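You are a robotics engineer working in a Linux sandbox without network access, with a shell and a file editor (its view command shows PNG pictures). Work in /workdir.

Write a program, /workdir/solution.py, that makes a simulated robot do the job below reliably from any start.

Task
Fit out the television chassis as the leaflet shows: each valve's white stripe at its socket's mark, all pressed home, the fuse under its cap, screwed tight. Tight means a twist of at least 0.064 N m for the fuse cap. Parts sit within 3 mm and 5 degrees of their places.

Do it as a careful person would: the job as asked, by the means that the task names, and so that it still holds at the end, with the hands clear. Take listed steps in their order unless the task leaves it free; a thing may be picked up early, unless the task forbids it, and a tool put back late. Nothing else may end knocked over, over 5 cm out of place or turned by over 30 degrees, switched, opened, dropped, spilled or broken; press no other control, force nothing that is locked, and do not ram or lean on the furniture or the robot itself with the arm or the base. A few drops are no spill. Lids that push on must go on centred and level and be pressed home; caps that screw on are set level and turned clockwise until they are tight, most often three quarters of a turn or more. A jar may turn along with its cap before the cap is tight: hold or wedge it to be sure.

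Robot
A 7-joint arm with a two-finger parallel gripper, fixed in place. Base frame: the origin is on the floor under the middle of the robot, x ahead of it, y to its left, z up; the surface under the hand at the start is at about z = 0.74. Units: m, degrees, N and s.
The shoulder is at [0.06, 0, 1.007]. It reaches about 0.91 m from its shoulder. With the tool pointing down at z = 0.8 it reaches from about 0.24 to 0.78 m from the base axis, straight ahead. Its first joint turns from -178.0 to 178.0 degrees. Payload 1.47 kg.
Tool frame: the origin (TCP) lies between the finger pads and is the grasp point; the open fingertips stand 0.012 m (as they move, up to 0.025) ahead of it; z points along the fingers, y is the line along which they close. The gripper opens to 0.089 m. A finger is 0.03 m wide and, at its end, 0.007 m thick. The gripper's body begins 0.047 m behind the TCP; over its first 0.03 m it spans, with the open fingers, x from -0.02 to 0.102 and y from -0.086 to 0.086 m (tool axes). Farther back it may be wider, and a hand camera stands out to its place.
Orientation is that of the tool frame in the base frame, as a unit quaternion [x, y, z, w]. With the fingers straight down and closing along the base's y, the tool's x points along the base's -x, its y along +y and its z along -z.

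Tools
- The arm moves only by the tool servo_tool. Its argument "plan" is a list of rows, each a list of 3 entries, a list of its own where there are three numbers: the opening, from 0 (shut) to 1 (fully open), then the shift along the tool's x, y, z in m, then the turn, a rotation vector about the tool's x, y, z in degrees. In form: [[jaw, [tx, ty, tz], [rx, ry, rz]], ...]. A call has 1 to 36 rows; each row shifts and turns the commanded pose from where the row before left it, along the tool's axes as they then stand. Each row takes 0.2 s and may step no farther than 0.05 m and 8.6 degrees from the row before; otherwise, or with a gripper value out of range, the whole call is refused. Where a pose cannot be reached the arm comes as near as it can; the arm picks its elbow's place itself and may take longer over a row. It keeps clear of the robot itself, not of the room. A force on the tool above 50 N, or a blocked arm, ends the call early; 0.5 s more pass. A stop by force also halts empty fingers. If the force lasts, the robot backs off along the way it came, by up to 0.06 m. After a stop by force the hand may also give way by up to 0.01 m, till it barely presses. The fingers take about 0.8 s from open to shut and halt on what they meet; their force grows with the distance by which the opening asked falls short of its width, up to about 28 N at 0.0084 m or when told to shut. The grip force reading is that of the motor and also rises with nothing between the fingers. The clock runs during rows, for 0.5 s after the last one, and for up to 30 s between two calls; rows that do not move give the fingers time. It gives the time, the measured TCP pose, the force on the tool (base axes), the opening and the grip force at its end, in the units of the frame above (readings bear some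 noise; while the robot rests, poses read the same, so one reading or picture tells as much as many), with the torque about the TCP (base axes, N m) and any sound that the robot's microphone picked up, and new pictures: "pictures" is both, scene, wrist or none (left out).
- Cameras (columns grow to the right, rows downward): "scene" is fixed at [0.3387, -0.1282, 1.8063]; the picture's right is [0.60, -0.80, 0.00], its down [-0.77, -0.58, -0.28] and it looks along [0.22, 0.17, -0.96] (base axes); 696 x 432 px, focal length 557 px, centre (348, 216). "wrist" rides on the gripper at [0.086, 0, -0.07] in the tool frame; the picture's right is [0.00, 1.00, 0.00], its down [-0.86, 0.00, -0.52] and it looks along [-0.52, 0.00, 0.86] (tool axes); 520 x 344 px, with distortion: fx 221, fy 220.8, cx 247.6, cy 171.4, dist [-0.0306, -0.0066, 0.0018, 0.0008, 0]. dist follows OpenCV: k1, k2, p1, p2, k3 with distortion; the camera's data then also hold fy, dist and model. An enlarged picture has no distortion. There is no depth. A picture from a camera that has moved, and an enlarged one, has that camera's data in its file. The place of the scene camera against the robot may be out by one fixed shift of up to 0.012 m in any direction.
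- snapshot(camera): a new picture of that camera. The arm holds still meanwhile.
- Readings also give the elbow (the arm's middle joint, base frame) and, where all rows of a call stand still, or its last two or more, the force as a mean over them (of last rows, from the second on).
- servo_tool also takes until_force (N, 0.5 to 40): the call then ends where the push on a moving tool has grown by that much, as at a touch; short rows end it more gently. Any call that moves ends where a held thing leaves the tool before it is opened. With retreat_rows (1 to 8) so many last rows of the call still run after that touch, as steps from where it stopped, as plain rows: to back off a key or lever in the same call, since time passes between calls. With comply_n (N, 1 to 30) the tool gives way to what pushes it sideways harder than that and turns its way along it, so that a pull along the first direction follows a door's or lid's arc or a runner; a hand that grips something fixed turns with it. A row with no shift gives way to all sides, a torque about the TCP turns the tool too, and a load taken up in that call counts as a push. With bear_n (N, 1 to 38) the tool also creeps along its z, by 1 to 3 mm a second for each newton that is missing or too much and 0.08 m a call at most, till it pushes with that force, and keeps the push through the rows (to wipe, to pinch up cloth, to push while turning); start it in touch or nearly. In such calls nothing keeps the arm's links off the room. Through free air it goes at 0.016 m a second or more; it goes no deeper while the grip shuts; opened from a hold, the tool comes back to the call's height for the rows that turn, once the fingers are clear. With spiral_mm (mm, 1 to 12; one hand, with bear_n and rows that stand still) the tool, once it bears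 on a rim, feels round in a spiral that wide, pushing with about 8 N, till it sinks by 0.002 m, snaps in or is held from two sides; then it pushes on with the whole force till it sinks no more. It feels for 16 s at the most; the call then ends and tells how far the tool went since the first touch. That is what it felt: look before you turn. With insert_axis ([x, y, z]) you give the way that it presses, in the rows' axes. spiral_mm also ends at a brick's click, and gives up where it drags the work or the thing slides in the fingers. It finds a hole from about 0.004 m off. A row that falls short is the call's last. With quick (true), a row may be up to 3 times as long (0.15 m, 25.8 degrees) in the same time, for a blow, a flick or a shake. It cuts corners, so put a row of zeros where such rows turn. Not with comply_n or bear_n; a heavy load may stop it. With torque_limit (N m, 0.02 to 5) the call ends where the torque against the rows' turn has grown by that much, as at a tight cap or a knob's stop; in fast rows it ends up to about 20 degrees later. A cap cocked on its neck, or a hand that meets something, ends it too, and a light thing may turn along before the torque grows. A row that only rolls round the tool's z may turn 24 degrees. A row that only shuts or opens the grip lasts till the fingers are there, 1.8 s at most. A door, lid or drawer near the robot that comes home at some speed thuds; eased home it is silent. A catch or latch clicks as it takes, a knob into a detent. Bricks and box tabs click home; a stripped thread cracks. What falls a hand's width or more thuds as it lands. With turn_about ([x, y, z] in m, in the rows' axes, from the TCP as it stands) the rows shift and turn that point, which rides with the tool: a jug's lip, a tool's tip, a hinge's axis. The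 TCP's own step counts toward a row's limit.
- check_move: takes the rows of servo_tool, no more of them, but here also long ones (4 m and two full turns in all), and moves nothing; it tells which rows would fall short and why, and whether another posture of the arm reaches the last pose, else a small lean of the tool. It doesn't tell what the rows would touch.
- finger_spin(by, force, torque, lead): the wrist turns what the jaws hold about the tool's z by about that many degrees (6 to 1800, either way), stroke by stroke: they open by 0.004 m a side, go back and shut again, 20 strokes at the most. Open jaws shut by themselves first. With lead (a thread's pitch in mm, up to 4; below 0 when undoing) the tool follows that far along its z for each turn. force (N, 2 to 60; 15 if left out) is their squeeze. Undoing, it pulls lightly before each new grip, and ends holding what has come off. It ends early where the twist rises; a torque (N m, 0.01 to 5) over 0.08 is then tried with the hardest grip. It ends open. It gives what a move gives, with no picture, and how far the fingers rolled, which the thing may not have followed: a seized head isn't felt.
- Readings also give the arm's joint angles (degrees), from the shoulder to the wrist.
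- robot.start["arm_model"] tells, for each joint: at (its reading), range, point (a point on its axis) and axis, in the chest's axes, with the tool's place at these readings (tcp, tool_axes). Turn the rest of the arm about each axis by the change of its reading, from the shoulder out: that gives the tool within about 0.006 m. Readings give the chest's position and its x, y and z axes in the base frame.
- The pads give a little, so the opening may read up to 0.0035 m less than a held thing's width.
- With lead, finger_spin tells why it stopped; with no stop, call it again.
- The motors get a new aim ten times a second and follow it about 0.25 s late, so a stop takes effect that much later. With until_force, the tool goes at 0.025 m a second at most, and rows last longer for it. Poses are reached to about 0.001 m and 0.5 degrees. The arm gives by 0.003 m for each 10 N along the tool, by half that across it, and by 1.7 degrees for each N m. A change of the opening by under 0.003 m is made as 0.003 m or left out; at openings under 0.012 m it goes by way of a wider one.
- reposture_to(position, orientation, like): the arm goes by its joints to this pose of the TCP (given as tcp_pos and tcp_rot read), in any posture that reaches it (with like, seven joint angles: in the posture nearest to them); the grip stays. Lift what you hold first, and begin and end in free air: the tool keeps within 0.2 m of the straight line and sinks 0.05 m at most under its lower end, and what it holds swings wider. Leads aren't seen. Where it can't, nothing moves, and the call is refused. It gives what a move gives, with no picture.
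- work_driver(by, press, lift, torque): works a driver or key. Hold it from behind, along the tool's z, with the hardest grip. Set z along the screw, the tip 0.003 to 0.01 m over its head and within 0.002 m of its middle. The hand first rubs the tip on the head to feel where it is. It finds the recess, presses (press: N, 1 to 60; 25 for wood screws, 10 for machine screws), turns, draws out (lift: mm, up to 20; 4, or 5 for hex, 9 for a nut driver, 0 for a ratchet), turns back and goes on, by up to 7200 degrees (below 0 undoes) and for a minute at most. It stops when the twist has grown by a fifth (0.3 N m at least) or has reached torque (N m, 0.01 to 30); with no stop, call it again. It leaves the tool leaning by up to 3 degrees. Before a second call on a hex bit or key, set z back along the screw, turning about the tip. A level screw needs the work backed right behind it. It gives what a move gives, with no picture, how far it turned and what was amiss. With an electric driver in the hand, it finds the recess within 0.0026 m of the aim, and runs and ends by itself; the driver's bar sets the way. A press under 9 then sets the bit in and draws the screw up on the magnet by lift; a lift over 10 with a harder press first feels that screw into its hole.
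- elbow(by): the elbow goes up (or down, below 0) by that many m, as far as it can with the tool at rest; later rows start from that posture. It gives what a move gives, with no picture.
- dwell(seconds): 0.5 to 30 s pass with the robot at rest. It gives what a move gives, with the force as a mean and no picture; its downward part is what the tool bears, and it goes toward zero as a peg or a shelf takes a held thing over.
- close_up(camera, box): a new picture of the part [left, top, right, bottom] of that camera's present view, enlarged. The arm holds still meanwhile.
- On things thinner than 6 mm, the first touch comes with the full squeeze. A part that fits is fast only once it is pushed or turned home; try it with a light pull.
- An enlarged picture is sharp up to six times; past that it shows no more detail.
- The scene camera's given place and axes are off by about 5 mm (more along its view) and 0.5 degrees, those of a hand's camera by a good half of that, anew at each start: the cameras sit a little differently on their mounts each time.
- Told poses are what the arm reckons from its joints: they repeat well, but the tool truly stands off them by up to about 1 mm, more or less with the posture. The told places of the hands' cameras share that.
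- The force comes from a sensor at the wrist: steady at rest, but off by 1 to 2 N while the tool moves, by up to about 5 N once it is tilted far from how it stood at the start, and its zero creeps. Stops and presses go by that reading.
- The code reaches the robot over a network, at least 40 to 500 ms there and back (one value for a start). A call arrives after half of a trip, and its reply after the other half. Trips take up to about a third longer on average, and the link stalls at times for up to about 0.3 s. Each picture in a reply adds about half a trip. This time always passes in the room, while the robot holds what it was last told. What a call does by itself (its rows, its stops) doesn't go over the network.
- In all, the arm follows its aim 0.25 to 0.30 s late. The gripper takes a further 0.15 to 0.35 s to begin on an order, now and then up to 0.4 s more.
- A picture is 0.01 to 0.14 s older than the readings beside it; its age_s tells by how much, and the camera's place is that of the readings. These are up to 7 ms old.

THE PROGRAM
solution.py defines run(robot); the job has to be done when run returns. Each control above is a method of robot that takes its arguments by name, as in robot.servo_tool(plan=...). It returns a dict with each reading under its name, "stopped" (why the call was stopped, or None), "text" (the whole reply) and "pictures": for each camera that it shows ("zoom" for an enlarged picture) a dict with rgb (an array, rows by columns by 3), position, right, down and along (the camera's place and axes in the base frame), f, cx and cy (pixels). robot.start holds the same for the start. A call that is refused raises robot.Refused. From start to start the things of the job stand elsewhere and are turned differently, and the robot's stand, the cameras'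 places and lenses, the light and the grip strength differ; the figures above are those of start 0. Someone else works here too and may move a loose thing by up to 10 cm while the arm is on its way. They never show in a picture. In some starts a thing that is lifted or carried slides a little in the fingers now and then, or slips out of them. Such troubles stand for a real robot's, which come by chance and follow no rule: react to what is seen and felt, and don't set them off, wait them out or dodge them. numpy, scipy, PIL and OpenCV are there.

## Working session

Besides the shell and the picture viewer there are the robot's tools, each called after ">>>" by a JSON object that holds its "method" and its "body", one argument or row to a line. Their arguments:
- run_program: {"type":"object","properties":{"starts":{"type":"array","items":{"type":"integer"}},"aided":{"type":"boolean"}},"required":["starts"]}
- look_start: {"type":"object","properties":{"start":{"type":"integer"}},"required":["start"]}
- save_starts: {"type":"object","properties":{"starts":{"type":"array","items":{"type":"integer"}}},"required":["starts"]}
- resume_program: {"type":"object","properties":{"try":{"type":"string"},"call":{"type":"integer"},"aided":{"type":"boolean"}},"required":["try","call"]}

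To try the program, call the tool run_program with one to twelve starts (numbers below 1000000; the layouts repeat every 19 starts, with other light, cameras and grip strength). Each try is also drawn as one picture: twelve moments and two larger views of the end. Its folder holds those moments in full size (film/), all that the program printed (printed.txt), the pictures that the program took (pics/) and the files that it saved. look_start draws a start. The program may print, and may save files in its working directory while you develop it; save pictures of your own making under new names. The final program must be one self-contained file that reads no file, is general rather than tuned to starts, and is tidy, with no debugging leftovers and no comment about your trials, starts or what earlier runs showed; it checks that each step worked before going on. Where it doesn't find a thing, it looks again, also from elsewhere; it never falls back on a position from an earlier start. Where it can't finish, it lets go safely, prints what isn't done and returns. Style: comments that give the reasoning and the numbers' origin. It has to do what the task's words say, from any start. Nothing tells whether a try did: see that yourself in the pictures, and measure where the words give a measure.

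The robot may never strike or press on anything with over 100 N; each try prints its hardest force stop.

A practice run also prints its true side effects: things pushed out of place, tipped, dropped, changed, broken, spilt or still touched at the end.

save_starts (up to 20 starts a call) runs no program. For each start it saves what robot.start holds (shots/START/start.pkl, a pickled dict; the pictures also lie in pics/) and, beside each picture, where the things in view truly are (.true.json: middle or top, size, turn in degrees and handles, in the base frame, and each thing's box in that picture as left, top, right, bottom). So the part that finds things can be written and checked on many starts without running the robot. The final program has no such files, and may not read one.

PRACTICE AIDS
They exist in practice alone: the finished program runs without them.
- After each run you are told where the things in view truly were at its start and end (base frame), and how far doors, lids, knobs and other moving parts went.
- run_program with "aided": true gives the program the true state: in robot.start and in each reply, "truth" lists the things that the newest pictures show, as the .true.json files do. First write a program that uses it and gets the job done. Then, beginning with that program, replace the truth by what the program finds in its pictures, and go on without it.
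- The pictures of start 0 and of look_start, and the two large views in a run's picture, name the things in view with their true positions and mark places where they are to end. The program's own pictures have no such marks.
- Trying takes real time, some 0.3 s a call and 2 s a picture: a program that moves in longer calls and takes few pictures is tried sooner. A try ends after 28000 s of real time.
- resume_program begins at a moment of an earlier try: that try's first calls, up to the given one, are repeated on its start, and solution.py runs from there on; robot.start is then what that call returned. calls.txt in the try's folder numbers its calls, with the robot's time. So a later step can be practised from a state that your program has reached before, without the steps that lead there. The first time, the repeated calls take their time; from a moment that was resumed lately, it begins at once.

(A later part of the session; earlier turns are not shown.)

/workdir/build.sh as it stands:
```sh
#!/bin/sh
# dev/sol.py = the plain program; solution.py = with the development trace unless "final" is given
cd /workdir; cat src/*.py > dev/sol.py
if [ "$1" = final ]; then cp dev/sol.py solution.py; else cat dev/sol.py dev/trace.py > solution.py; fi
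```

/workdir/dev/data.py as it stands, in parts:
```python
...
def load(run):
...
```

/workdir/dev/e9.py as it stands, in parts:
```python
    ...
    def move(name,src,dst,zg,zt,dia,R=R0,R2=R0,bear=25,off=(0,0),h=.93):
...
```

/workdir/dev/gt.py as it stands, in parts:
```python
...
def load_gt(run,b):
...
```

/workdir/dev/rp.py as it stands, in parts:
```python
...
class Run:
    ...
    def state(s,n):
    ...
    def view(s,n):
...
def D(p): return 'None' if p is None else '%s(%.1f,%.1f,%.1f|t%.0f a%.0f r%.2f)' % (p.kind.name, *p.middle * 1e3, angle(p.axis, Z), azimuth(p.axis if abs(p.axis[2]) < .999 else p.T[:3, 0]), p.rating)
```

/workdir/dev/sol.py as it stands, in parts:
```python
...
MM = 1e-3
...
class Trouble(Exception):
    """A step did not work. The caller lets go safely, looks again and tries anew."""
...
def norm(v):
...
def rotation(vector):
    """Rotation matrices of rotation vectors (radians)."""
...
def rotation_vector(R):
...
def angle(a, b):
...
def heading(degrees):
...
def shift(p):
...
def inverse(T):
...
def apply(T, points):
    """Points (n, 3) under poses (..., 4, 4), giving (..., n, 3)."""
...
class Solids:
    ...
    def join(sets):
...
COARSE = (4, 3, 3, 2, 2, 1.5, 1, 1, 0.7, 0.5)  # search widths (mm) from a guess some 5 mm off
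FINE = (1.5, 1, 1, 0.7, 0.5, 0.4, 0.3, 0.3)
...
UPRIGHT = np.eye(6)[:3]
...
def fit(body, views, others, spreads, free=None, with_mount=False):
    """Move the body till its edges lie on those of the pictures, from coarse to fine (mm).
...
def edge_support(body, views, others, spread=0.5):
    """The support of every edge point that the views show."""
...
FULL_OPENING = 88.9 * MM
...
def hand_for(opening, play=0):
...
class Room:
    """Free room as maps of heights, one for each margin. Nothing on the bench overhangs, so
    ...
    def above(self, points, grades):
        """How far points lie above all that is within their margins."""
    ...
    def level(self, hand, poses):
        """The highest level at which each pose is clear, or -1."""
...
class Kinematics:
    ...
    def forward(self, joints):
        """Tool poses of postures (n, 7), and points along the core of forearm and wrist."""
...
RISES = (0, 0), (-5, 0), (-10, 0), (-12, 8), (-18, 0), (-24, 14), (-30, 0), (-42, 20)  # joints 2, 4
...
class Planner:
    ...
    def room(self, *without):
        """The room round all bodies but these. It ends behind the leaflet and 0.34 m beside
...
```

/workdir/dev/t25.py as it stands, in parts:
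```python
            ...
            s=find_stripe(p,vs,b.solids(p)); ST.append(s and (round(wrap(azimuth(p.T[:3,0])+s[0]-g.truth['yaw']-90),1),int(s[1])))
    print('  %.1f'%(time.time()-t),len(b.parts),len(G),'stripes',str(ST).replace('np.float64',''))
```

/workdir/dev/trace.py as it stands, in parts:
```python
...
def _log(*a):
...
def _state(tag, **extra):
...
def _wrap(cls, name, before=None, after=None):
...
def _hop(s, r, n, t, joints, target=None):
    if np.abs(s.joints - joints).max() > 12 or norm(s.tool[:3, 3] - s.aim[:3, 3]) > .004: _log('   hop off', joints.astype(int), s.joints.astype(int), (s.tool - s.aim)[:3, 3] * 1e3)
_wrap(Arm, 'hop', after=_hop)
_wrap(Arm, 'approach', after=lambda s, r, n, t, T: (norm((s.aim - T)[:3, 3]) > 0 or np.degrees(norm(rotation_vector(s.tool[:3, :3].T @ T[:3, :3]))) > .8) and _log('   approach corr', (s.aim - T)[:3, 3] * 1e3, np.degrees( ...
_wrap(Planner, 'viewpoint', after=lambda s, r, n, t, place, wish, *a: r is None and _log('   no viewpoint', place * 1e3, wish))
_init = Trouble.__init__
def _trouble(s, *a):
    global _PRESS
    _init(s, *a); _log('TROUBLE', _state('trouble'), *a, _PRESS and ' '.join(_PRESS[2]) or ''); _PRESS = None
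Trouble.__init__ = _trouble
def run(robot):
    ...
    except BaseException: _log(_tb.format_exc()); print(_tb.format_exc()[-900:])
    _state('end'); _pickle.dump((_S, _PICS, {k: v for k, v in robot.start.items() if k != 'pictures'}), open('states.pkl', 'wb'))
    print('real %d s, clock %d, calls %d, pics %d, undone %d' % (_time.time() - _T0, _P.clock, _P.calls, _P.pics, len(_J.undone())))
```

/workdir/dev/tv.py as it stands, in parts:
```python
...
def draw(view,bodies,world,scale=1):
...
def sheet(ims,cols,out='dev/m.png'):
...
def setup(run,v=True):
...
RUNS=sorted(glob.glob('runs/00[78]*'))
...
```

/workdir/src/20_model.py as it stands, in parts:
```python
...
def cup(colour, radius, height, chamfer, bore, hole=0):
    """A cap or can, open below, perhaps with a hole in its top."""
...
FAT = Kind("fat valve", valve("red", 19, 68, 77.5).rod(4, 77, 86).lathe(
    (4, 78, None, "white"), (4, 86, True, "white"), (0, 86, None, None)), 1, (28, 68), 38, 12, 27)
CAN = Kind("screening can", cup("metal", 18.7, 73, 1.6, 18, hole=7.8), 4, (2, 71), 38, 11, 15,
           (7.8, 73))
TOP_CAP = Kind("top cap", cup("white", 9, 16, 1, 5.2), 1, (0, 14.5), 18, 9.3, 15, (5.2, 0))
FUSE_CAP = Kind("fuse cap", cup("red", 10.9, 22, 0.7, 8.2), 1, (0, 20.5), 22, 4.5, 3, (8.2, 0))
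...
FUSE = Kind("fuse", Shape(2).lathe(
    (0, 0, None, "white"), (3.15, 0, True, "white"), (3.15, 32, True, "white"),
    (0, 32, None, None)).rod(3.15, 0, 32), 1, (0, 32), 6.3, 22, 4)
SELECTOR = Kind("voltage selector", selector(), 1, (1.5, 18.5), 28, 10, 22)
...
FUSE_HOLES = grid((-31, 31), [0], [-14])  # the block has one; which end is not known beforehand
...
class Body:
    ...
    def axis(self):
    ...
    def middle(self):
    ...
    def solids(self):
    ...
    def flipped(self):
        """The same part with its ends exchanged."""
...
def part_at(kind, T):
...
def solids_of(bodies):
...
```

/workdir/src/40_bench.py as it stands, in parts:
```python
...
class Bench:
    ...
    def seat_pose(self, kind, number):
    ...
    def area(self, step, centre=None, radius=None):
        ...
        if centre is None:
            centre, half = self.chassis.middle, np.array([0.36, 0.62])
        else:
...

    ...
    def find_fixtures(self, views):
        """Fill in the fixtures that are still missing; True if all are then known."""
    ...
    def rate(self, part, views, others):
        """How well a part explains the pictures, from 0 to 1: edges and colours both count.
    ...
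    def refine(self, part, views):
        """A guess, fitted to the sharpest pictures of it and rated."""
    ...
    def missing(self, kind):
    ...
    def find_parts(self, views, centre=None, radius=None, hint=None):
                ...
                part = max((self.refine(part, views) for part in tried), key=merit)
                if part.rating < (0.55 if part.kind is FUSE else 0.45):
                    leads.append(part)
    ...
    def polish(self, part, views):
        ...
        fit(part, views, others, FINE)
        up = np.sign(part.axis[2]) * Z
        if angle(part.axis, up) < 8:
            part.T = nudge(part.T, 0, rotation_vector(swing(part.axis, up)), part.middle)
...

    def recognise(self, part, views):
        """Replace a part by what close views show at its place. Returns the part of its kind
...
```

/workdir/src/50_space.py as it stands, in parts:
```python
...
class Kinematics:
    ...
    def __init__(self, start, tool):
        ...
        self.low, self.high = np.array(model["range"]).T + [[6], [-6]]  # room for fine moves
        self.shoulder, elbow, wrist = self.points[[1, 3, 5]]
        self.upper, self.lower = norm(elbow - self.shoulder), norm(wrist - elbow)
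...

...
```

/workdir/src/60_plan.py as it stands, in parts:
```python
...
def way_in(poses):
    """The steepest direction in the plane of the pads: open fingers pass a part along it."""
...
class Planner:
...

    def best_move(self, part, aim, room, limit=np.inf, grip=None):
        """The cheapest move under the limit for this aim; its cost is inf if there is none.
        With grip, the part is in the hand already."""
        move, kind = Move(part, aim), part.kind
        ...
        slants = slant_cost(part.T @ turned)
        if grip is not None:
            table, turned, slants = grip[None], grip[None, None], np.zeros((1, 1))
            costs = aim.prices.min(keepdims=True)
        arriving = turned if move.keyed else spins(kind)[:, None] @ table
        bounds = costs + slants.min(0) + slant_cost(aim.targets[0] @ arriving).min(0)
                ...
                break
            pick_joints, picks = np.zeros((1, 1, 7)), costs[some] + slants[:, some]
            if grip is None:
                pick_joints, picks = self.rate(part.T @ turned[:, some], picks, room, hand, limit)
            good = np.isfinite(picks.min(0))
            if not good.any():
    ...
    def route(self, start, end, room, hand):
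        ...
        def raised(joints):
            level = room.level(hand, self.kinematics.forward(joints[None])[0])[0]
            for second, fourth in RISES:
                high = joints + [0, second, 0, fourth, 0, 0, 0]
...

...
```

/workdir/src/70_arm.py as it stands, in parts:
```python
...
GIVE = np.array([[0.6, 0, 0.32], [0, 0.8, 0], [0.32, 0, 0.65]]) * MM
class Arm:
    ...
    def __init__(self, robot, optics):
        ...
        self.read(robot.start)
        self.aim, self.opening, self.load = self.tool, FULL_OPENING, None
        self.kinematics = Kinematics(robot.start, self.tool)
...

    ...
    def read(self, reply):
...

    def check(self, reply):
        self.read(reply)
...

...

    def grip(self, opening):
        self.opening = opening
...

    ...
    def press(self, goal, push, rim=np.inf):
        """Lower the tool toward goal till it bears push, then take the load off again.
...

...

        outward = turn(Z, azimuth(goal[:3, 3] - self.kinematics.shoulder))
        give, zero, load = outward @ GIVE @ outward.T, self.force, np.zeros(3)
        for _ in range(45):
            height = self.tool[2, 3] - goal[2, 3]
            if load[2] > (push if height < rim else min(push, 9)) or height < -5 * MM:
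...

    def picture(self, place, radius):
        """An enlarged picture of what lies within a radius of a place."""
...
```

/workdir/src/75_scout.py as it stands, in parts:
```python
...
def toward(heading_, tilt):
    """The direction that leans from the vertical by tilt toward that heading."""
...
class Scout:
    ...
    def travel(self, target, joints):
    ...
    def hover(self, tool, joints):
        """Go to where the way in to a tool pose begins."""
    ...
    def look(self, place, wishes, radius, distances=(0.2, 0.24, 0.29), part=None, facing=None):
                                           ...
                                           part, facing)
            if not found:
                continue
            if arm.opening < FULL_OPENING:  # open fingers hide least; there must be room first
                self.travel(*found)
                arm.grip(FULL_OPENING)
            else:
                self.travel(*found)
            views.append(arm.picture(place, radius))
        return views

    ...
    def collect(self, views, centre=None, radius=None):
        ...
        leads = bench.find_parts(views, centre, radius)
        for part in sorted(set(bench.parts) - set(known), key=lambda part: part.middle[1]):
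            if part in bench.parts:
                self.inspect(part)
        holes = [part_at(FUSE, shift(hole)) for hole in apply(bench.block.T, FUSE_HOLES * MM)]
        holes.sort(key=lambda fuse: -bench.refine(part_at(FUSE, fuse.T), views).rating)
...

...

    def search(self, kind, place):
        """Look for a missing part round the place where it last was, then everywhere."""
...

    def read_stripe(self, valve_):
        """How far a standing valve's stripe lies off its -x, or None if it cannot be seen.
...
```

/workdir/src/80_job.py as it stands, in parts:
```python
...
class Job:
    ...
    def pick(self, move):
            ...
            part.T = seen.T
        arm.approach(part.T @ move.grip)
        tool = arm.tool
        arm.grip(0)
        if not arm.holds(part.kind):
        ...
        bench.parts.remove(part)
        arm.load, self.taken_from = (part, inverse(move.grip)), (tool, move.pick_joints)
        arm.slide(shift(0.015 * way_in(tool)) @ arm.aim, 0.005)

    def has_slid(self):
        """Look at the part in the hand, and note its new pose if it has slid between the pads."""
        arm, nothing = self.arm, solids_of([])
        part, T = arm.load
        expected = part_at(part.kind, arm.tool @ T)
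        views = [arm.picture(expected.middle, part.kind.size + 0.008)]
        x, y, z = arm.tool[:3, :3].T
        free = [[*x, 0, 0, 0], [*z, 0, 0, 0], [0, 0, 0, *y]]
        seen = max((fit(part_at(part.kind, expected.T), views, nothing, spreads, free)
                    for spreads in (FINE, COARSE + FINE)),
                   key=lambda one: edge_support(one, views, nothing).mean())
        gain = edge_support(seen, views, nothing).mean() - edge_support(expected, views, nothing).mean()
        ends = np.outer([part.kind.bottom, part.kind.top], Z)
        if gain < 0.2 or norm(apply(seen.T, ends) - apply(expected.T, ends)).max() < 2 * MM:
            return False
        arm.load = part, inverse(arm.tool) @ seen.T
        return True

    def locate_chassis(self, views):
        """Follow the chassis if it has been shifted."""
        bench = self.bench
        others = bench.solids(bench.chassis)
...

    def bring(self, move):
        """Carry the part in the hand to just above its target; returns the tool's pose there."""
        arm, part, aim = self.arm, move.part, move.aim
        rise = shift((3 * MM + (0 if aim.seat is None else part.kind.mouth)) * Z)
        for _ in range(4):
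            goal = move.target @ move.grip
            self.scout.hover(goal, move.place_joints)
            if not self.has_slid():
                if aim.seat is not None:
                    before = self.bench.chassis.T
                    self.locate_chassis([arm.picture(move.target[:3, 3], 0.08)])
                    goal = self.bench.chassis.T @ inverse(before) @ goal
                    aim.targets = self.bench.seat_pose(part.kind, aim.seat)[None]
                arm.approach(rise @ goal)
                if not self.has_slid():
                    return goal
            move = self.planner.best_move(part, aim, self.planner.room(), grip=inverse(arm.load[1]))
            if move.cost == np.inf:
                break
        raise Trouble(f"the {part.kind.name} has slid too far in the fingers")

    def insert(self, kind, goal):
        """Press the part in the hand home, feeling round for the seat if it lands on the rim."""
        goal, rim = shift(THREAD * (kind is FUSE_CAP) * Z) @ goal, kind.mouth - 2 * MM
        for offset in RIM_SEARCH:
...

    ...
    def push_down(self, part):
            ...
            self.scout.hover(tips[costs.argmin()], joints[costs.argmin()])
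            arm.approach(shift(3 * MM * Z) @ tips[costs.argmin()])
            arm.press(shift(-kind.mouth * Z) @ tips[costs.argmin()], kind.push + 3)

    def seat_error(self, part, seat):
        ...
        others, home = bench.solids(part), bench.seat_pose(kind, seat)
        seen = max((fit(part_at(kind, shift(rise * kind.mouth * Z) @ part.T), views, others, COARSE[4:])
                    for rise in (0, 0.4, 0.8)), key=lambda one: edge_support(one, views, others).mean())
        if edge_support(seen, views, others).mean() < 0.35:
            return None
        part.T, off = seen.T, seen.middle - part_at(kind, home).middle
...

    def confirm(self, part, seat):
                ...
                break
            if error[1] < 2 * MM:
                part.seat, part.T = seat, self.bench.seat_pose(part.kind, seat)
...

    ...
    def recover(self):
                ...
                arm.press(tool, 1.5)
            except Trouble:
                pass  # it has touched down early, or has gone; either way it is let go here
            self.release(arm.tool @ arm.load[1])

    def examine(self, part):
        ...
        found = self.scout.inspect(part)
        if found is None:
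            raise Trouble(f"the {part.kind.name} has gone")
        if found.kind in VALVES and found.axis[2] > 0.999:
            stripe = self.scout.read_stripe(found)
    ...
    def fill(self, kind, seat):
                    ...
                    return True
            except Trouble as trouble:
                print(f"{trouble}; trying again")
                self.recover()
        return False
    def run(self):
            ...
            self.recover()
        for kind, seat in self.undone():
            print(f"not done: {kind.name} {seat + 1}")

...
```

View /workdir/dev/m.png

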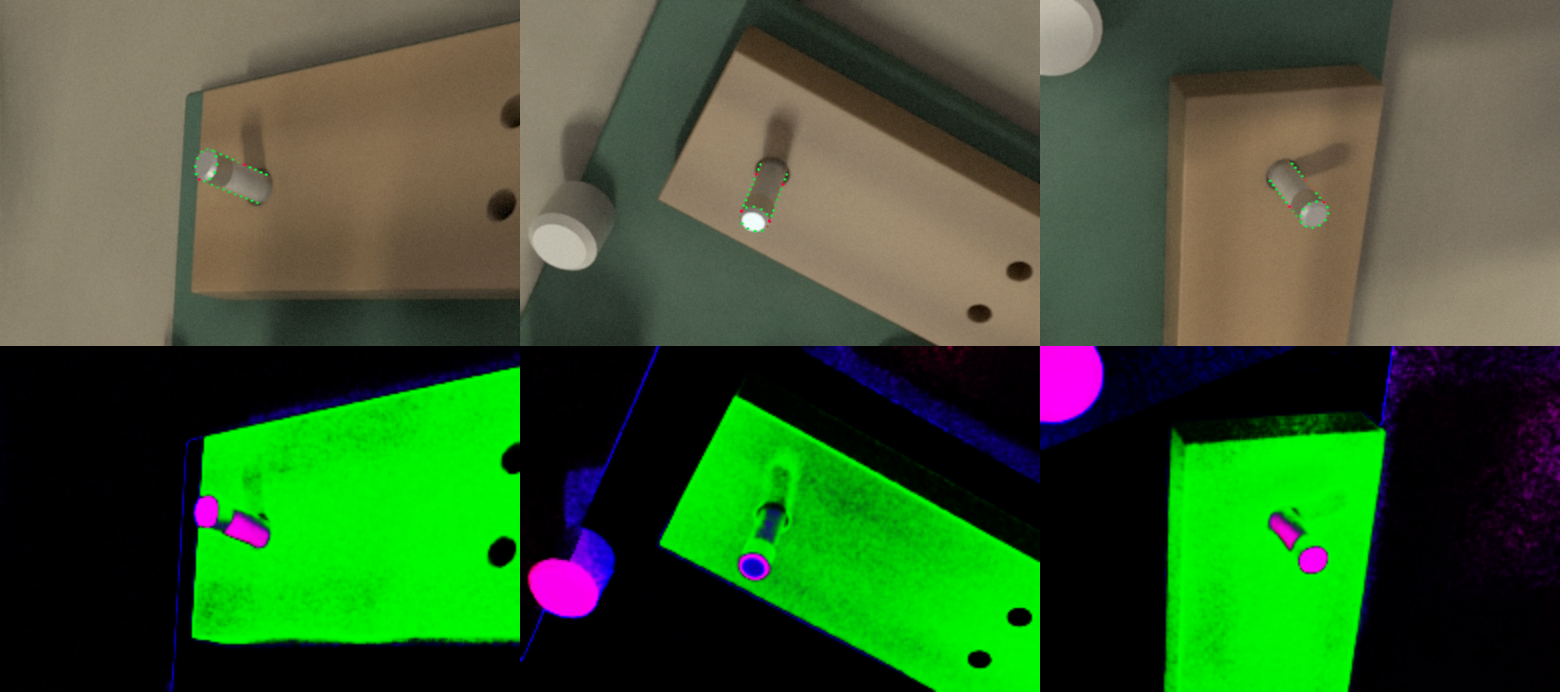

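```bash
cd /workdir && cat > dev/t27.py <<'E'
from rp import *
for run,n in (('015_12',84),('015_7',77)):
    R=Run(run); b,p=R.state(n); room=R.P.room(); j=R.st['joints']; T,core=R.kin.forward(j[None]); h=hand_for(FULL_OPENING)
    print(j,T[0,:3,3],T[0,:3,2],room.level(h,T),room.above(core,Room.ARM),R.kin.low,R.kin.high)
    for s,f in RISES:
        q=j+[0,s,0,f,0,0,0]; T,core=R.kin.forward(q[None]); print(s,f,T[0,:3,3],room.level(h,T),room.above(core,Room.ARM).min())
    print([ (n,len(s['parts']),s['tag']) for n,s in enumerate(R.S)][n-4:n+1])
E
python dev/t27.py; sed -n 100,108p runs/015_start7/log.txt | cut -c1-250; sed -n 5,27p runs/015_start7/log.txt | cut -c20-200;  sed -n 46,48p runs/015_start7/log.txt | cut -c20-250
```

```text
[ 51.9   0.5 -10.3 158.2 -83.2 -24.7 -44.6] [0.2  0.35 0.84] [ 0.01  0.56 -0.83] [3] [[ 0.22  0.19  0.31 -0.05  0.06]] [-169. -110. -169.    3. -169.  -89. -169.] [169. 112. 169. 175. 169. 172. 169.]
0 0 [0.2  0.35 0.84] [3] -0.04609650502838414
-5 0 [0.21 0.36 0.87] [3] -0.030268637475431293
-10 0 [0.22 0.37 0.9 ] [3] -0.015199785810734001
-12 8 [0.17 0.34 0.87] [3] -0.12633470490609677
-18 0 [0.22 0.38 0.96] [3] 0.007047839404491718
-24 14 [0.15 0.33 0.9 ] [-1] -0.11395766229191451
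-30 0 [0.22 0.38 1.04] [3] 0.035296417760119825
-42 20 [0.14 0.32 0.96] [-1] -0.09964492463075736
[(80, 15, 'recognise'), (81, 15, 'recognise'), (82, 15, 'recognise'), (83, 15, 'recognise'), (84, 15, 'trouble')]
[-19.2  -1.  -12.1 156.  -59.8 -27.1 -34.6] [ 0.5  -0.09  0.89] [ 0.7   0.04 -0.71] [3] [[ 0.24  0.21  0.33 -0.03  0.07]] [-169. -110. -169.    3. -169.  -89. -169.] [169. 112. 169. 175. 169. 172. 169.]
0 0 [ 0.5  -0.09  0.89] [3] -0.03414157069893897
-5 0 [ 0.51 -0.09  0.93] [3] -0.017482290928218625
-10 0 [ 0.51 -0.09  0.97] [3] -0.0016793388635856221
-12 8 [ 0.47 -0.06  0.93] [3] -0.11144477323838142
-18 0 [ 0.51 -0.09  1.04] [3] 0.021526785452709918
-24 14 [ 0.45 -0.04  0.97] [3] -0.0978799268522792
-30 0 [ 0.5  -0.09  1.13] [3] 0.05068036913041429
-42 20 [ 0.43 -0.03  1.04] [3] -0.08104930907144547
[(73, 16, 'trouble'), (74, 16, 'recognise'), (75, 15, 'trouble'), (76, 15, 'collect'), (77, 15, 'trouble')]
 438  923  706  146  press 9.9:1 7.2:2 5.6:0 4.5:-0 3.6:0 2.0:1 1.9:3 1.7:5 1.0:7 0.9:9 0.6:12 0.3:13 0.3:14 -0.3:17 0.2:5 0.1:2 lat 2.3 off [2.1 1.1]
 443  937  718  149  chassis s72 [-0.1  0.3  0. ] [566.7  78.5 784.4] -0.04
 443  937  718  149  seat s71 1.7 0.7 6.2 top cap(634.4,85.7,882.1|t6 a157 r0.69) T[-0.4  0.3 -0.1] t1 y68.0
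 443  937  718  149 TROUBLE s73 the top cap is not right in its seat 
 447  949  728  152  recognise s74 3 top cap(634.4,85.7,882.1|t6 a157 r0.69) => None 
 447  949  728  152 TROUBLE s75 the top cap has gone 
 452  964  744  157 collect s76
 454  967  745  157    hop off [-31   0   0 156 -59 -27 -34] [-19  -1 -12 156 -59 -27 -35] [0.1 0.9 0.6]
 455  968  747  158 TROUBLE s77 no free way for the arm 
 collect s0
  recognise s1 3 fuse cap(489.2,-310.2,751.3|t87 a-89 r0.60) => fuse cap(489.2,-310.1,751.7|t89 a-88 r0.70) T[-0.2  0.1 -0.7] t89 y1.0
  recognise s2 3 voltage selector(580.8,-257.0,755.6|t93 a-164 r0.57) => voltage selector(580.7,-256.9,755.3|t91 a-164 r0.63) T[ 0.3 -0.1 -0.3] t90 y-75.0
  recognise s3 3 top cap(745.4,-232.8,748.1|t89 a12 r0.70) => top cap(745.8,-232.4,748.7|t90 a13 r0.70) T[0.2 0.4 0.3] t87 y99.0
  recognise s4 3 knob(479.2,-232.2,757.4|t1 a-146 r0.80) => knob(479.3,-232.2,757.9|t0 a-39 r0.79) T[-0.3  0.2 -0.9] t0 y-176.0
  recognise s5 3 screening can(696.0,-182.2,767.2|t88 a85 r0.78) => screening can(696.2,-182.4,767.2|t91 a-95 r0.80) T[-0.2 -0.6 -0.2] t90 y-137.0
  recognise s6 3 screening can(545.1,-166.3,767.2|t90 a78 r0.74) => None 
  recognise s7 3 knob(492.3,-136.9,758.1|t0 a36 r0.79) => knob(492.2,-137.1,757.8|t0 a-73 r0.75) T[-0.2  0.1 -0.8] t0 y-90.0
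  recognise s8 3 screening can(706.3,-93.9,767.2|t91 a-89 r0.70) => screening can(706.1,-93.4,767.4|t91 a-89 r0.80) T[-0.1 -0.6 -0.4] t90 y-133.0
  recognise s9 3 screening can(701.4,42.0,767.8|t91 a53 r0.77) => screening can(701.1,42.2,767.3|t91 a52 r0.80) T[-0.1 -0.2 -0.3] t90 y94.0
  recognise s10 3 short valve(383.4,302.6,755.5|t91 a78 r0.61) => short valve(383.0,302.8,755.4|t91 a78 r0.73) T[-0.   0.2 -1.4] t92 y-13.0
  recognise s11 3 short valve(623.5,309.1,784.4|t0 a21 r0.55) => short valve(623.7,310.2,783.5|t0 a2 r0.58) T[ 0.3 -0.2 -0.5] t0 y-30.0
  recognise s12 3 tall valve(558.8,311.4,798.1|t0 a-15 r0.57) => tall valve(559.9,310.1,794.7|t0 a25 r0.60) T[ 0.1 -0.1 -0.7] t0 y-140.0
  recognise s13 3 tall valve(623.6,380.2,794.5|t0 a-24 r0.54) => tall valve(623.8,380.0,794.1|t0 a-17 r0.56) T[ 0.2  0.  -0.1] t0 y-90.0
  recognise s14 3 short valve(470.7,430.7,762.6|t93 a166 r0.54) => short valve(470.7,430.7,762.9|t90 a167 r0.69) T[ 0.3  0.3 -0.9] t93 y-119.0
  recognise s15 3 fat valve(677.0,433.7,767.2|t89 a-2 r0.58) => fat valve(676.4,433.8,767.5|t88 a-4 r0.66) T[ 1.6  0.2 -1.5] t90 y86.0
  recognise s16 3 short valve(595.1,500.8,754.9|t92 a167 r0.55) => short valve(596.0,500.3,754.3|t95 a167 r0.75) T[ 0.  -0.3 -0.3] t92 y-100.0
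  recognise s17 3 short valve(569.3,-13.5,817.3|t180 a173 r0.29) => None 
 collected; missing ['screening can']
  recognise s18 3 tall valve(559.9,310.1,794.7|t0 a25 r0.60) => tall valve(559.8,310.0,794.5|t0 a29 r0.58) T[ 0.2 -0.  -0.5] t0 y-140.0
  stripe yaw -140.0 T[ 0.2 -0.  -0.5] t0 y-140.0
 plan s19 tall valve(559.8,310.0,794.5|t0 a-50 r0.58) -> chassis 0 t0 [633.1 -66.8 796.4] cost 0.50 pitch 0 tilt 0/0 roll 0 [31 32  0 98  0 49 36] [ -6  27   0  99   0  53 -51] 0.3s
  picked s20 w 28.0 corr [0.1 0.3 0. ]
  recognise s34 3 fat valve(676.4,433.8,767.5|t88 a-4 r0.66) => fat valve(676.5,433.8,767.6|t88 a-4 r0.67) T[ 0.5  0.2 -1.6] t90 y86.0
 plan s35 fat valve(676.5,433.8,767.6|t88 a-4 r0.67) -> table None t90 [ 375.4 -333.9  758.4] cost 7.09 pitch 120 tilt 35/30 roll 15 [  43   66    0   50  -39   57 -116] [-48  30   0 108   6  71   8] 1.5s
  picked s36 w 38.1 corr [-0.1  0.3  0. ]
```

```bash
cd /workdir && cat > dev/t27.py <<'E'
from rp import *
R=Run('015_12'); ims=[]
for n in (57,29):
    b,p=R.state(n); vs=[R.view(R.st['pics']+k) for k in (1,2,3)]; o=b.solids(p); home=b.seat_pose(p.kind,R.st['seat'])
    for r in (0,.4,.8):
        q=fit(part_at(p.kind,shift(r*.012*Z)@p.T),vs,o,COARSE[4:]); a=D(q),edge_support(q,vs,o).mean(); fit(q,vs,o,FINE); print(*a,D(q),edge_support(q,vs,o).mean())
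    print([round(edge_support(part_at(p.kind,shift(dz*MM*Z)@home),vs,o).mean(),2) for dz in np.arange(-2,5,.5)])
    ims+=[draw(v,[part_at(p.kind,home)],[x for x in b.fixtures+b.parts if x is not p]) for v in vs]
sheet(ims,3)
E
python dev/t27.py | sed 's/np.float64//g'
```

```text
fat valve(633.0,84.9,835.4|t1 a-1 r0.00) 0.42171142927710625 fat valve(633.0,84.9,835.6|t1 a-1 r0.00) 0.41733688632066734
fat valve(633.2,84.9,835.6|t0 a-5 r0.00) 0.4388358255255984 fat valve(633.1,84.8,835.8|t1 a3 r0.00) 0.44148254867459535
fat valve(633.4,84.9,836.0|t0 a3 r0.00) 0.40476681136005677 fat valve(633.1,84.9,835.7|t0 a-2 r0.00) 0.4204219812833169
[(0.25), (0.25), (0.34), (0.36), (0.34), (0.34), (0.37), (0.38), (0.39), (0.37), (0.36), (0.34), (0.33), (0.32)]
tall valve(633.4,-67.2,828.9|t1 a14 r0.00) 0.508417038719842 tall valve(633.4,-67.3,828.9|t1 a5 r0.00) 0.504743036149587
tall valve(633.4,-67.2,829.2|t1 a15 r0.00) 0.5032181225828452 tall valve(633.3,-67.3,828.9|t1 a8 r0.00) 0.5019468863888018
tall valve(633.5,-67.4,838.9|t1 a14 r0.00) 0.3592193164997445 tall valve(633.5,-67.3,838.8|t1 a1 r0.00) 0.3715715292721742
[(0.34), (0.36), (0.43), (0.44), (0.41), (0.39), (0.38), (0.36), (0.37), (0.36), (0.35), (0.32), (0.3), (0.29)]
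```

View /workdir/dev/m.png

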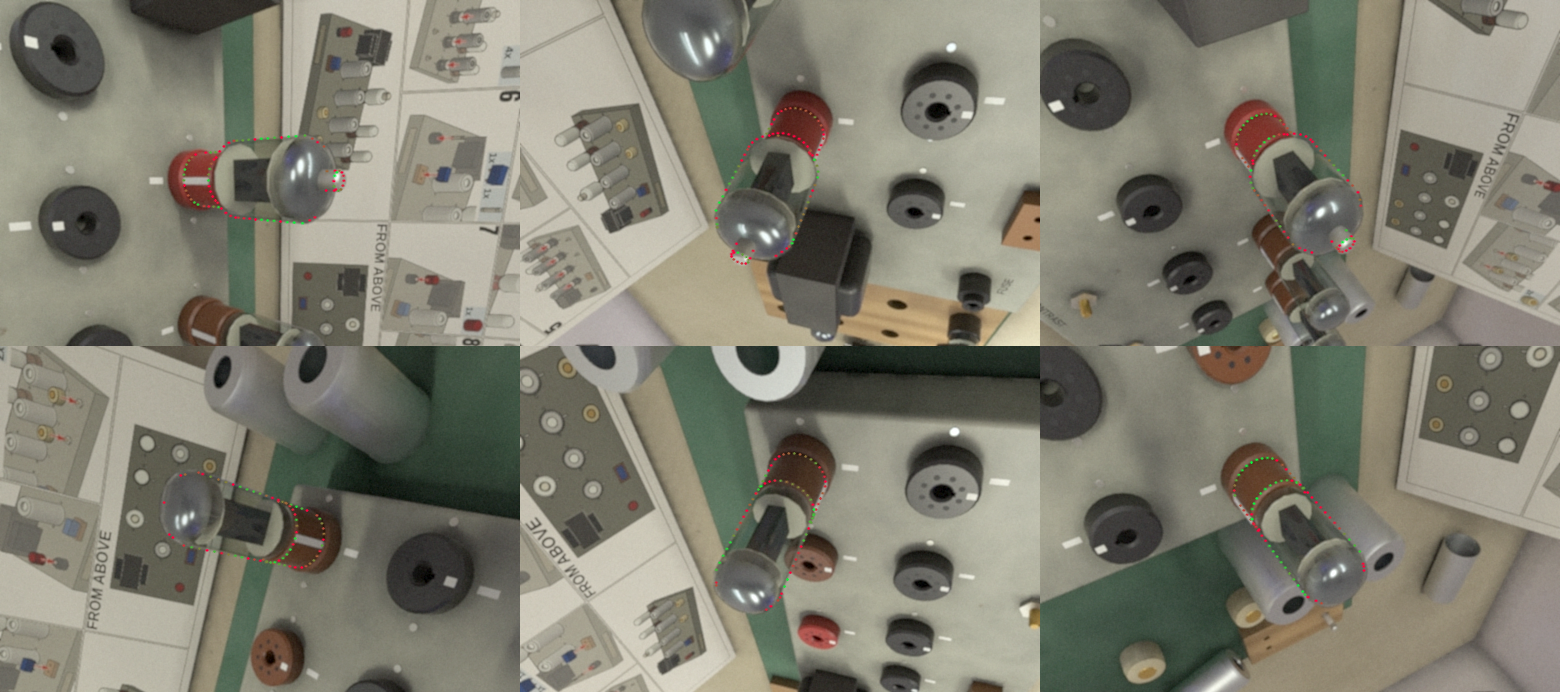

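```bash
cd /workdir && cat > dev/ed.py <<'E'
def edit(path,*pairs):
    p='/workdir/src/'+path if '/' not in path else path; s=open(p).read()
    for a,b in zip(pairs[::2],pairs[1::2]):
        assert s.count(a)==1,(path,s.count(a),a[:80]); s=s.replace(a,b)
    open(p,'w').write(s)
def between(path,a,b,new):
    p='/workdir/src/'+path if '/' not in path else path; s=open(p).read(); assert s.count(a)==1,(a,s.count(a)); i=s.index(a); j=s.index(b,i) if b else len(s)
    open(p,'w').write(s[:i]+new+s[j:])
E
python - <<'E'
import sys; sys.path.insert(0,'/workdir/dev')
from ed import *
edit('20_model.py','''(4, 78, None, "white"), (4, 86, True, "white"), (0, 86, None, None)), 1, (28, 68), 38, 12, 27)''',
'''(4, 78, None, "white"), (4, 85, False, "white"), (3.2, 86, True, "white"),
    (0, 86, None, None)), 1, (28, 68), 38, 12, 27)''',
'cup("white", 9, 16, 1, 5.2)','cup("white", 9, 16, 1.2, 5.2)',
'''    (0, 0, None, "white"), (3.15, 0, True, "white"), (3.15, 32, True, "white"),
    (0, 32, None, None))''','''    (0, 0, None, "white"), (3.15, 0, True, None), (3.15, 6, None, "white"), (3.15, 26, None, None),
    (3.15, 32, True, "white"), (0, 32, None, None))''')
edit('40_bench.py','centre, half = self.chassis.middle, np.array([0.36, 0.62])','centre, half = self.chassis.middle + 0.035 * X, np.array([0.33, 0.62])',
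'if part.rating < (0.55 if part.kind is FUSE else 0.45):','if part.rating < 0.45:')
edit('50_space.py','''        self.shoulder, elbow, wrist''','''        self.high[3] = 148  # folded more, the forearm comes near the robot's stand
        self.shoulder, elbow, wrist''')
edit('60_plan.py','''            level = room.level(hand, self.kinematics.forward(joints[None])[0])[0]
''','''            tool, core = self.kinematics.forward(joints[None])
            level = room.level(hand, tool)[0] if room.above(core, Room.ARM).min() > -0.02 else -1
''','''    def best_move(self, part, aim, room, limit=np.inf, grip=None):
        """The cheapest move under the limit for this aim; its cost is inf if there is none.
        With grip, the part is in the hand already."""''','''    def best_move(self, part, aim, room, limit=np.inf):
        """The cheapest move under the limit for this aim; its cost is inf if there is none."""''',
'''        if grip is not None:
            table, turned, slants = grip[None], grip[None, None], np.zeros((1, 1))
            costs = aim.prices.min(keepdims=True)
''','','''            pick_joints, picks = np.zeros((1, 1, 7)), costs[some] + slants[:, some]
            if grip is None:
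                pick_joints, picks = self.rate(part.T @ turned[:, some], picks, room, hand, limit)
''','''            pick_joints, picks = self.rate(part.T @ turned[:, some], costs[some] + slants[:, some],
                                           room, hand, limit)
''')
between('70_arm.py','    def check(self, reply):','    def grip(','''    def check(self, reply, may_touch=False):
        """Take in a reply; True if the call ran to its end."""
        self.read(reply)
        self.snapped |= "snap" in (reply.get("heard") or "")
        if reply["stopped"]:
            self.aim = self.tool
        if self.load and self.width < self.load[0].kind.width - 4 * MM:
            raise Trouble(f"the {self.load[0].kind.name} has left the fingers")
        if reply["stopped"] and not (may_touch and "force" in reply["stopped"]):
            raise Trouble(reply["stopped"])
        return not reply["stopped"]

    def slide(self, target, stride=0.015, **touch):
        """Go straight to a pose, and rest for two rows so that the force is read as a mean.
        Returns False if a touch ended it early."""
        change, jaw = inverse(self.aim) @ target, float(self.opening / FULL_OPENING)
        spin = rotation_vector(change[:3, :3])
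        count = int(max(norm(change[:3, 3]) / stride, np.degrees(norm(spin)) / 6)) + 1
        rows = [[jaw, (rotation(-k * spin / count) @ change[:3, 3] / count).tolist(),
                 np.degrees(spin / count).tolist()] for k in range(count)]
        rows += [[jaw, [0, 0, 0], [0, 0, 0]]] * 2
        self.aim = target
        return all(self.check(self.robot.servo_tool(plan=rows[first:first + 36], **touch), touch)
                   for first in range(0, len(rows), 36))

    def approach(self, target):
        """Go close to things, slowly; returns False if something is touched on the way."""
        if not self.slide(target, until_force=5):
            return False
        if norm(self.tool[:3, 3] - target[:3, 3]) > 4 * MM:
            self.aim = self.tool
            raise Trouble("the arm falls short")
        return True

''')
edit('70_arm.py','self.aim, self.opening, self.load = self.tool, FULL_OPENING, None','self.aim, self.opening, self.load, self.snapped = self.tool, FULL_OPENING, None, False',
'''        give, zero, load = outward @ GIVE @ outward.T, self.force, np.zeros(3)
''','''        give, zero, load = outward @ GIVE @ outward.T, self.force, np.zeros(3)
        self.snapped = False
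''')
edit('75_scout.py','''            if not found:
                continue
            if arm.opening < FULL_OPENING:  # open fingers hide least; there must be room first
                self.travel(*found)
                arm.grip(FULL_OPENING)
            else:
                self.travel(*found)
            views.append(arm.picture(place, radius))
''','''            if found:
                self.travel(*found)
                if arm.opening < FULL_OPENING:  # open fingers hide least
                    arm.grip(FULL_OPENING)
                views.append(arm.picture(place, radius))
''','''        for part in sorted(set(bench.parts) - set(known), key=lambda part: part.middle[1]):
            if part in bench.parts:
                self.inspect(part)
''','''        gone = [part for part in sorted(set(bench.parts) - set(known), key=lambda part: part.middle[1])
                if not self.inspect(part) and part.rating > 0.5]
        for part in gone if centre is None else ():  # clearly seen before, so it has been moved
            if bench.missing(part.kind):
                self.search_round(part.middle)
''')
between('75_scout.py','    def search(self','    def read_stripe','''    def search_round(self, place):
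        """Look for missing parts within 16 cm of a place; others move things by up to 10 cm."""
        place, views = place * [1, 1, 0] + self.bench.table.middle * Z, []
        for step in [0 * X, *0.08 * heading(np.arange(45, 360, 90))]:
            views += self.look(place + step, [Z], 0.13, (0.3, 0.34, 0.38))
        self.collect(views, place, 0.16)

    def search(self, kind, place):
        """Look for a missing part round the place where it last was, then everywhere."""
        if place is not None:
            self.search_round(place)
        for wish in (Z, toward(90, 25), toward(-90, 25)):
            if self.bench.missing(kind):
                self.collect(self.sweep(wish))

''')
edit('80_job.py','''        arm.approach(part.T @ move.grip)
        tool = arm.tool
''','''        if not arm.approach(part.T @ move.grip):
            raise Trouble(f"the fingers met something on the way to the {part.kind.name}")
        tool = arm.tool
''','''        arm.load, self.taken_from = (part, inverse(move.grip)), (tool, move.pick_joints)
''','''        arm.load, self.taken_from = (part, inverse(move.grip)), (tool, move.pick_joints)
        part.views = [arm.picture(part.middle, part.kind.size + 0.012)]
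''')
between('80_job.py','    def has_slid(self):','    def locate_chassis','''    def has_slid(self):
        """Look at the part in the hand, and note its new pose if it has slid between the pads."""
        arm, nothing = self.arm, solids_of([])
        part, T = arm.load
        expected = part_at(part.kind, arm.tool @ T)
        views = [arm.picture(expected.middle, part.kind.size + 0.012)]
        x, y, z = arm.tool[:3, :3].T
        pulls = [-way_in(arm.tool), -arm.tool[:3, :3] @ way_in(self.taken_from[0]) @ self.taken_from[0][:3, :3].T]
        pulls = [-way_in(arm.tool), -arm.tool[:3, :3] @ (way_in(self.taken_from[0]) @ self.taken_from[0][:3, :3])]
        free = np.c_[pulls[:1] if angle(*pulls) < 10 else [x, z]]
        free = np.c_[free, 0 * free]
        fits = [fit(part_at(part.kind, shift(slide * pull) @ expected.T), views, nothing, FINE, free)
                for pull in pulls[:len(free)] for slide in (0, 3 * MM, 6 * MM, 9 * MM)]
        seen = max(fits, key=lambda one: edge_support(one, views, nothing).mean())
        gain = edge_support(seen, views, nothing).mean() - edge_support(expected, views, nothing).mean()
        if gain < 0.08 or norm(seen.middle - expected.middle) < 2 * MM:
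            return False
        arm.load = part, inverse(arm.tool) @ seen.T
        return True

''')
between('80_job.py','    def bring(self','    def insert','''    def bring(self, move):
        """Carry the part in the hand to just above its target; returns the tool's pose there."""
        arm, bench, part, seat = self.arm, self.bench, move.part, move.aim.seat
        self.scout.hover(move.target @ move.grip, move.place_joints)
        self.has_slid()
        target, rise = move.target, shift(3 * MM * Z)
        if seat is not None:
            on_chassis = inverse(bench.chassis.T) @ target
            self.locate_chassis([arm.picture(target[:3, 3], 0.08)])
            target, rise = bench.chassis.T @ on_chassis, shift(part.kind.mouth * Z) @ rise
        for _ in range(3):
            goal = target @ inverse(arm.load[1])
            free = arm.approach(rise @ goal)
            if not free:
                arm.slide(shift(3 * MM * Z) @ arm.aim)
            if not self.has_slid():
                if free or arm.tool[2, 3] - (rise @ goal)[2, 3] < 8 * MM:
                    return goal
                break
        raise Trouble(f"the {part.kind.name} does not come down freely")

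''')
edit('80_job.py','''        seen = max((fit(part_at(kind, shift(rise * kind.mouth * Z) @ part.T), views, others, COARSE[4:])
                    for rise in (0, 0.4, 0.8)), key=lambda one: edge_support(one, views, others).mean())
        if edge_support(seen, views, others).mean() < 0.35:
''','''        free = None if kind.size > 0.025 else UPRIGHT  # small parts show no tilt of a few degrees
        seen = max((fit(part_at(kind, shift(rise * kind.mouth * Z) @ home), views, others, COARSE[4:], free)
                    for rise in (0, 0.4, 0.8)), key=lambda one: edge_support(one, views, others).mean())
        if edge_support(seen, views, others).mean() < 0.3:
''','if error[1] < 2 * MM:','if error[1] < (3.5 if self.arm.snapped else 2) * MM:',
'kind.mouth - 2 * MM','kind.mouth - 2.5 * MM',
'''            arm.approach(shift(3 * MM * Z) @ tips[costs.argmin()])
            arm.press(shift(-kind.mouth * Z) @ tips[costs.argmin()], kind.push + 3)''','''            if arm.approach(shift(3 * MM * Z) @ tips[costs.argmin()]):
                arm.press(shift(-kind.mouth * Z) @ tips[costs.argmin()], kind.push + 3)''',
'''        if found is None:
            raise''','''        if found is None:
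            self.scout.search_round(part.middle)
            raise''')
edit('80_job.py','''        pulls = [-way_in(arm.tool), -arm.tool[:3, :3] @ way_in(self.taken_from[0]) @ self.taken_from[0][:3, :3].T]
''','')
edit('/workdir/dev/trace.py',"_wrap(Arm, 'approach', after=lambda s, r, n, t, T: (norm((s.aim - T)[:3, 3]) > 0 or np.degrees(norm(rotation_vector(s.tool[:3, :3].T @ T[:3, :3]))) > .8) and _log('   approach corr', (s.aim - T)[:3, 3] * 1e3,","_wrap(Arm, 'approach', after=lambda s, r, n, t, T: (norm((s.tool - T)[:3, 3]) > .0012 or np.degrees(norm(rotation_vector(s.tool[:3, :3].T @ T[:3, :3]))) > .8) and _log('   approach off', (s.tool - T)[:3, 3] * 1e3,",
"if np.abs(s.joints - joints).max() > 12 or","if np.abs(s.joints - joints).max() > 20 or")
E
./build.sh; python -c "import solution"; cat > dev/t29.py <<'E'
from gt import *
for run in ([r for r in RUNS if r.split('start')[1] in sys.argv[1:]] or RUNS):
    b,V,T,cal=setup(run,False); S=V('survey'); b.find_fixtures(S); G=load_gt(run,b)
    for g in G:
        if g.kind is FUSE: b.parts=[x for x in G if x is not g]; print(run,[round(b.refine(part_at(FUSE,shift(h)),S).rating,2) for h in apply(b.block.T,FUSE_HOLES*MM)],b.recognise(part_at(FUSE,shift(g.T[:3,3])),V('part%d'%g.k)).rating)
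E
dev/par.sh dev/t29.py;  cat > dev/t27.py <<'E'
from rp import *
R=Run('015_12'); b,p=R.state(17); print(D(b.recognise(p,R.views())))
E
python dev/t27.py
```

```text
runs/007_start0 [np.float64(0.0), np.float64(0.49)] 0.664101190759361
runs/007_start3 [np.float64(0.0), np.float64(0.5)] 0.6679623648905101
runs/008_start12 [np.float64(0.0), np.float64(0.44)] 0.6193020327716264
runs/008_start14 [np.float64(0.0), np.float64(0.51)] 0.6906293696767524
runs/008_start2 [np.float64(0.0), np.float64(0.51)] 0.6366942537935807
runs/008_start7 [np.float64(0.0), np.float64(0.51)] 0.6436842335038901
runs/008_start8 [np.float64(0.0), np.float64(0.53)] 0.6479281349830732
runs/008_start9 [np.float64(0.0), np.float64(0.5)] 0.679814710588452
fuse(687.6,-260.3,763.9|t180 a178 r0.51)
```

```bash
cd /workdir && python - <<'E'
import sys; sys.path.insert(0,'/workdir/dev')
from ed import *
edit('40_bench.py','''        up = np.sign(part.axis[2]) * Z
''','''        if part.kind is FUSE and part.axis[2] < 0:  # its ends are alike
            part.T = part.flipped().T
        up = np.sign(part.axis[2]) * Z
''')
edit('80_job.py','''                print(f"{trouble}; trying again")
''','')
edit('80_job.py','except Trouble as trouble:\n                self.recover()','except Trouble:\n                self.recover()')
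edit('/workdir/dev/trace.py',"    _state('end');","    print('troubles:', '; '.join(_TR)[:400])\n    _state('end');","    _init(s, *a); _log(","    _init(s, *a); _TR.append(a[0][:40]); _log(","_init = Trouble.__init__","_init = Trouble.__init__; _TR = []")
edit('80_job.py','''        for kind, seat in self.undone():
            print(f"not done: {kind.name} {seat + 1}")''','''        for kind in dict.fromkeys(kind for kind, _ in self.undone()):
            print(f"not done: {kind.name}")''')
E
./build.sh; python -c "import solution"
```

```text
(no output)
```

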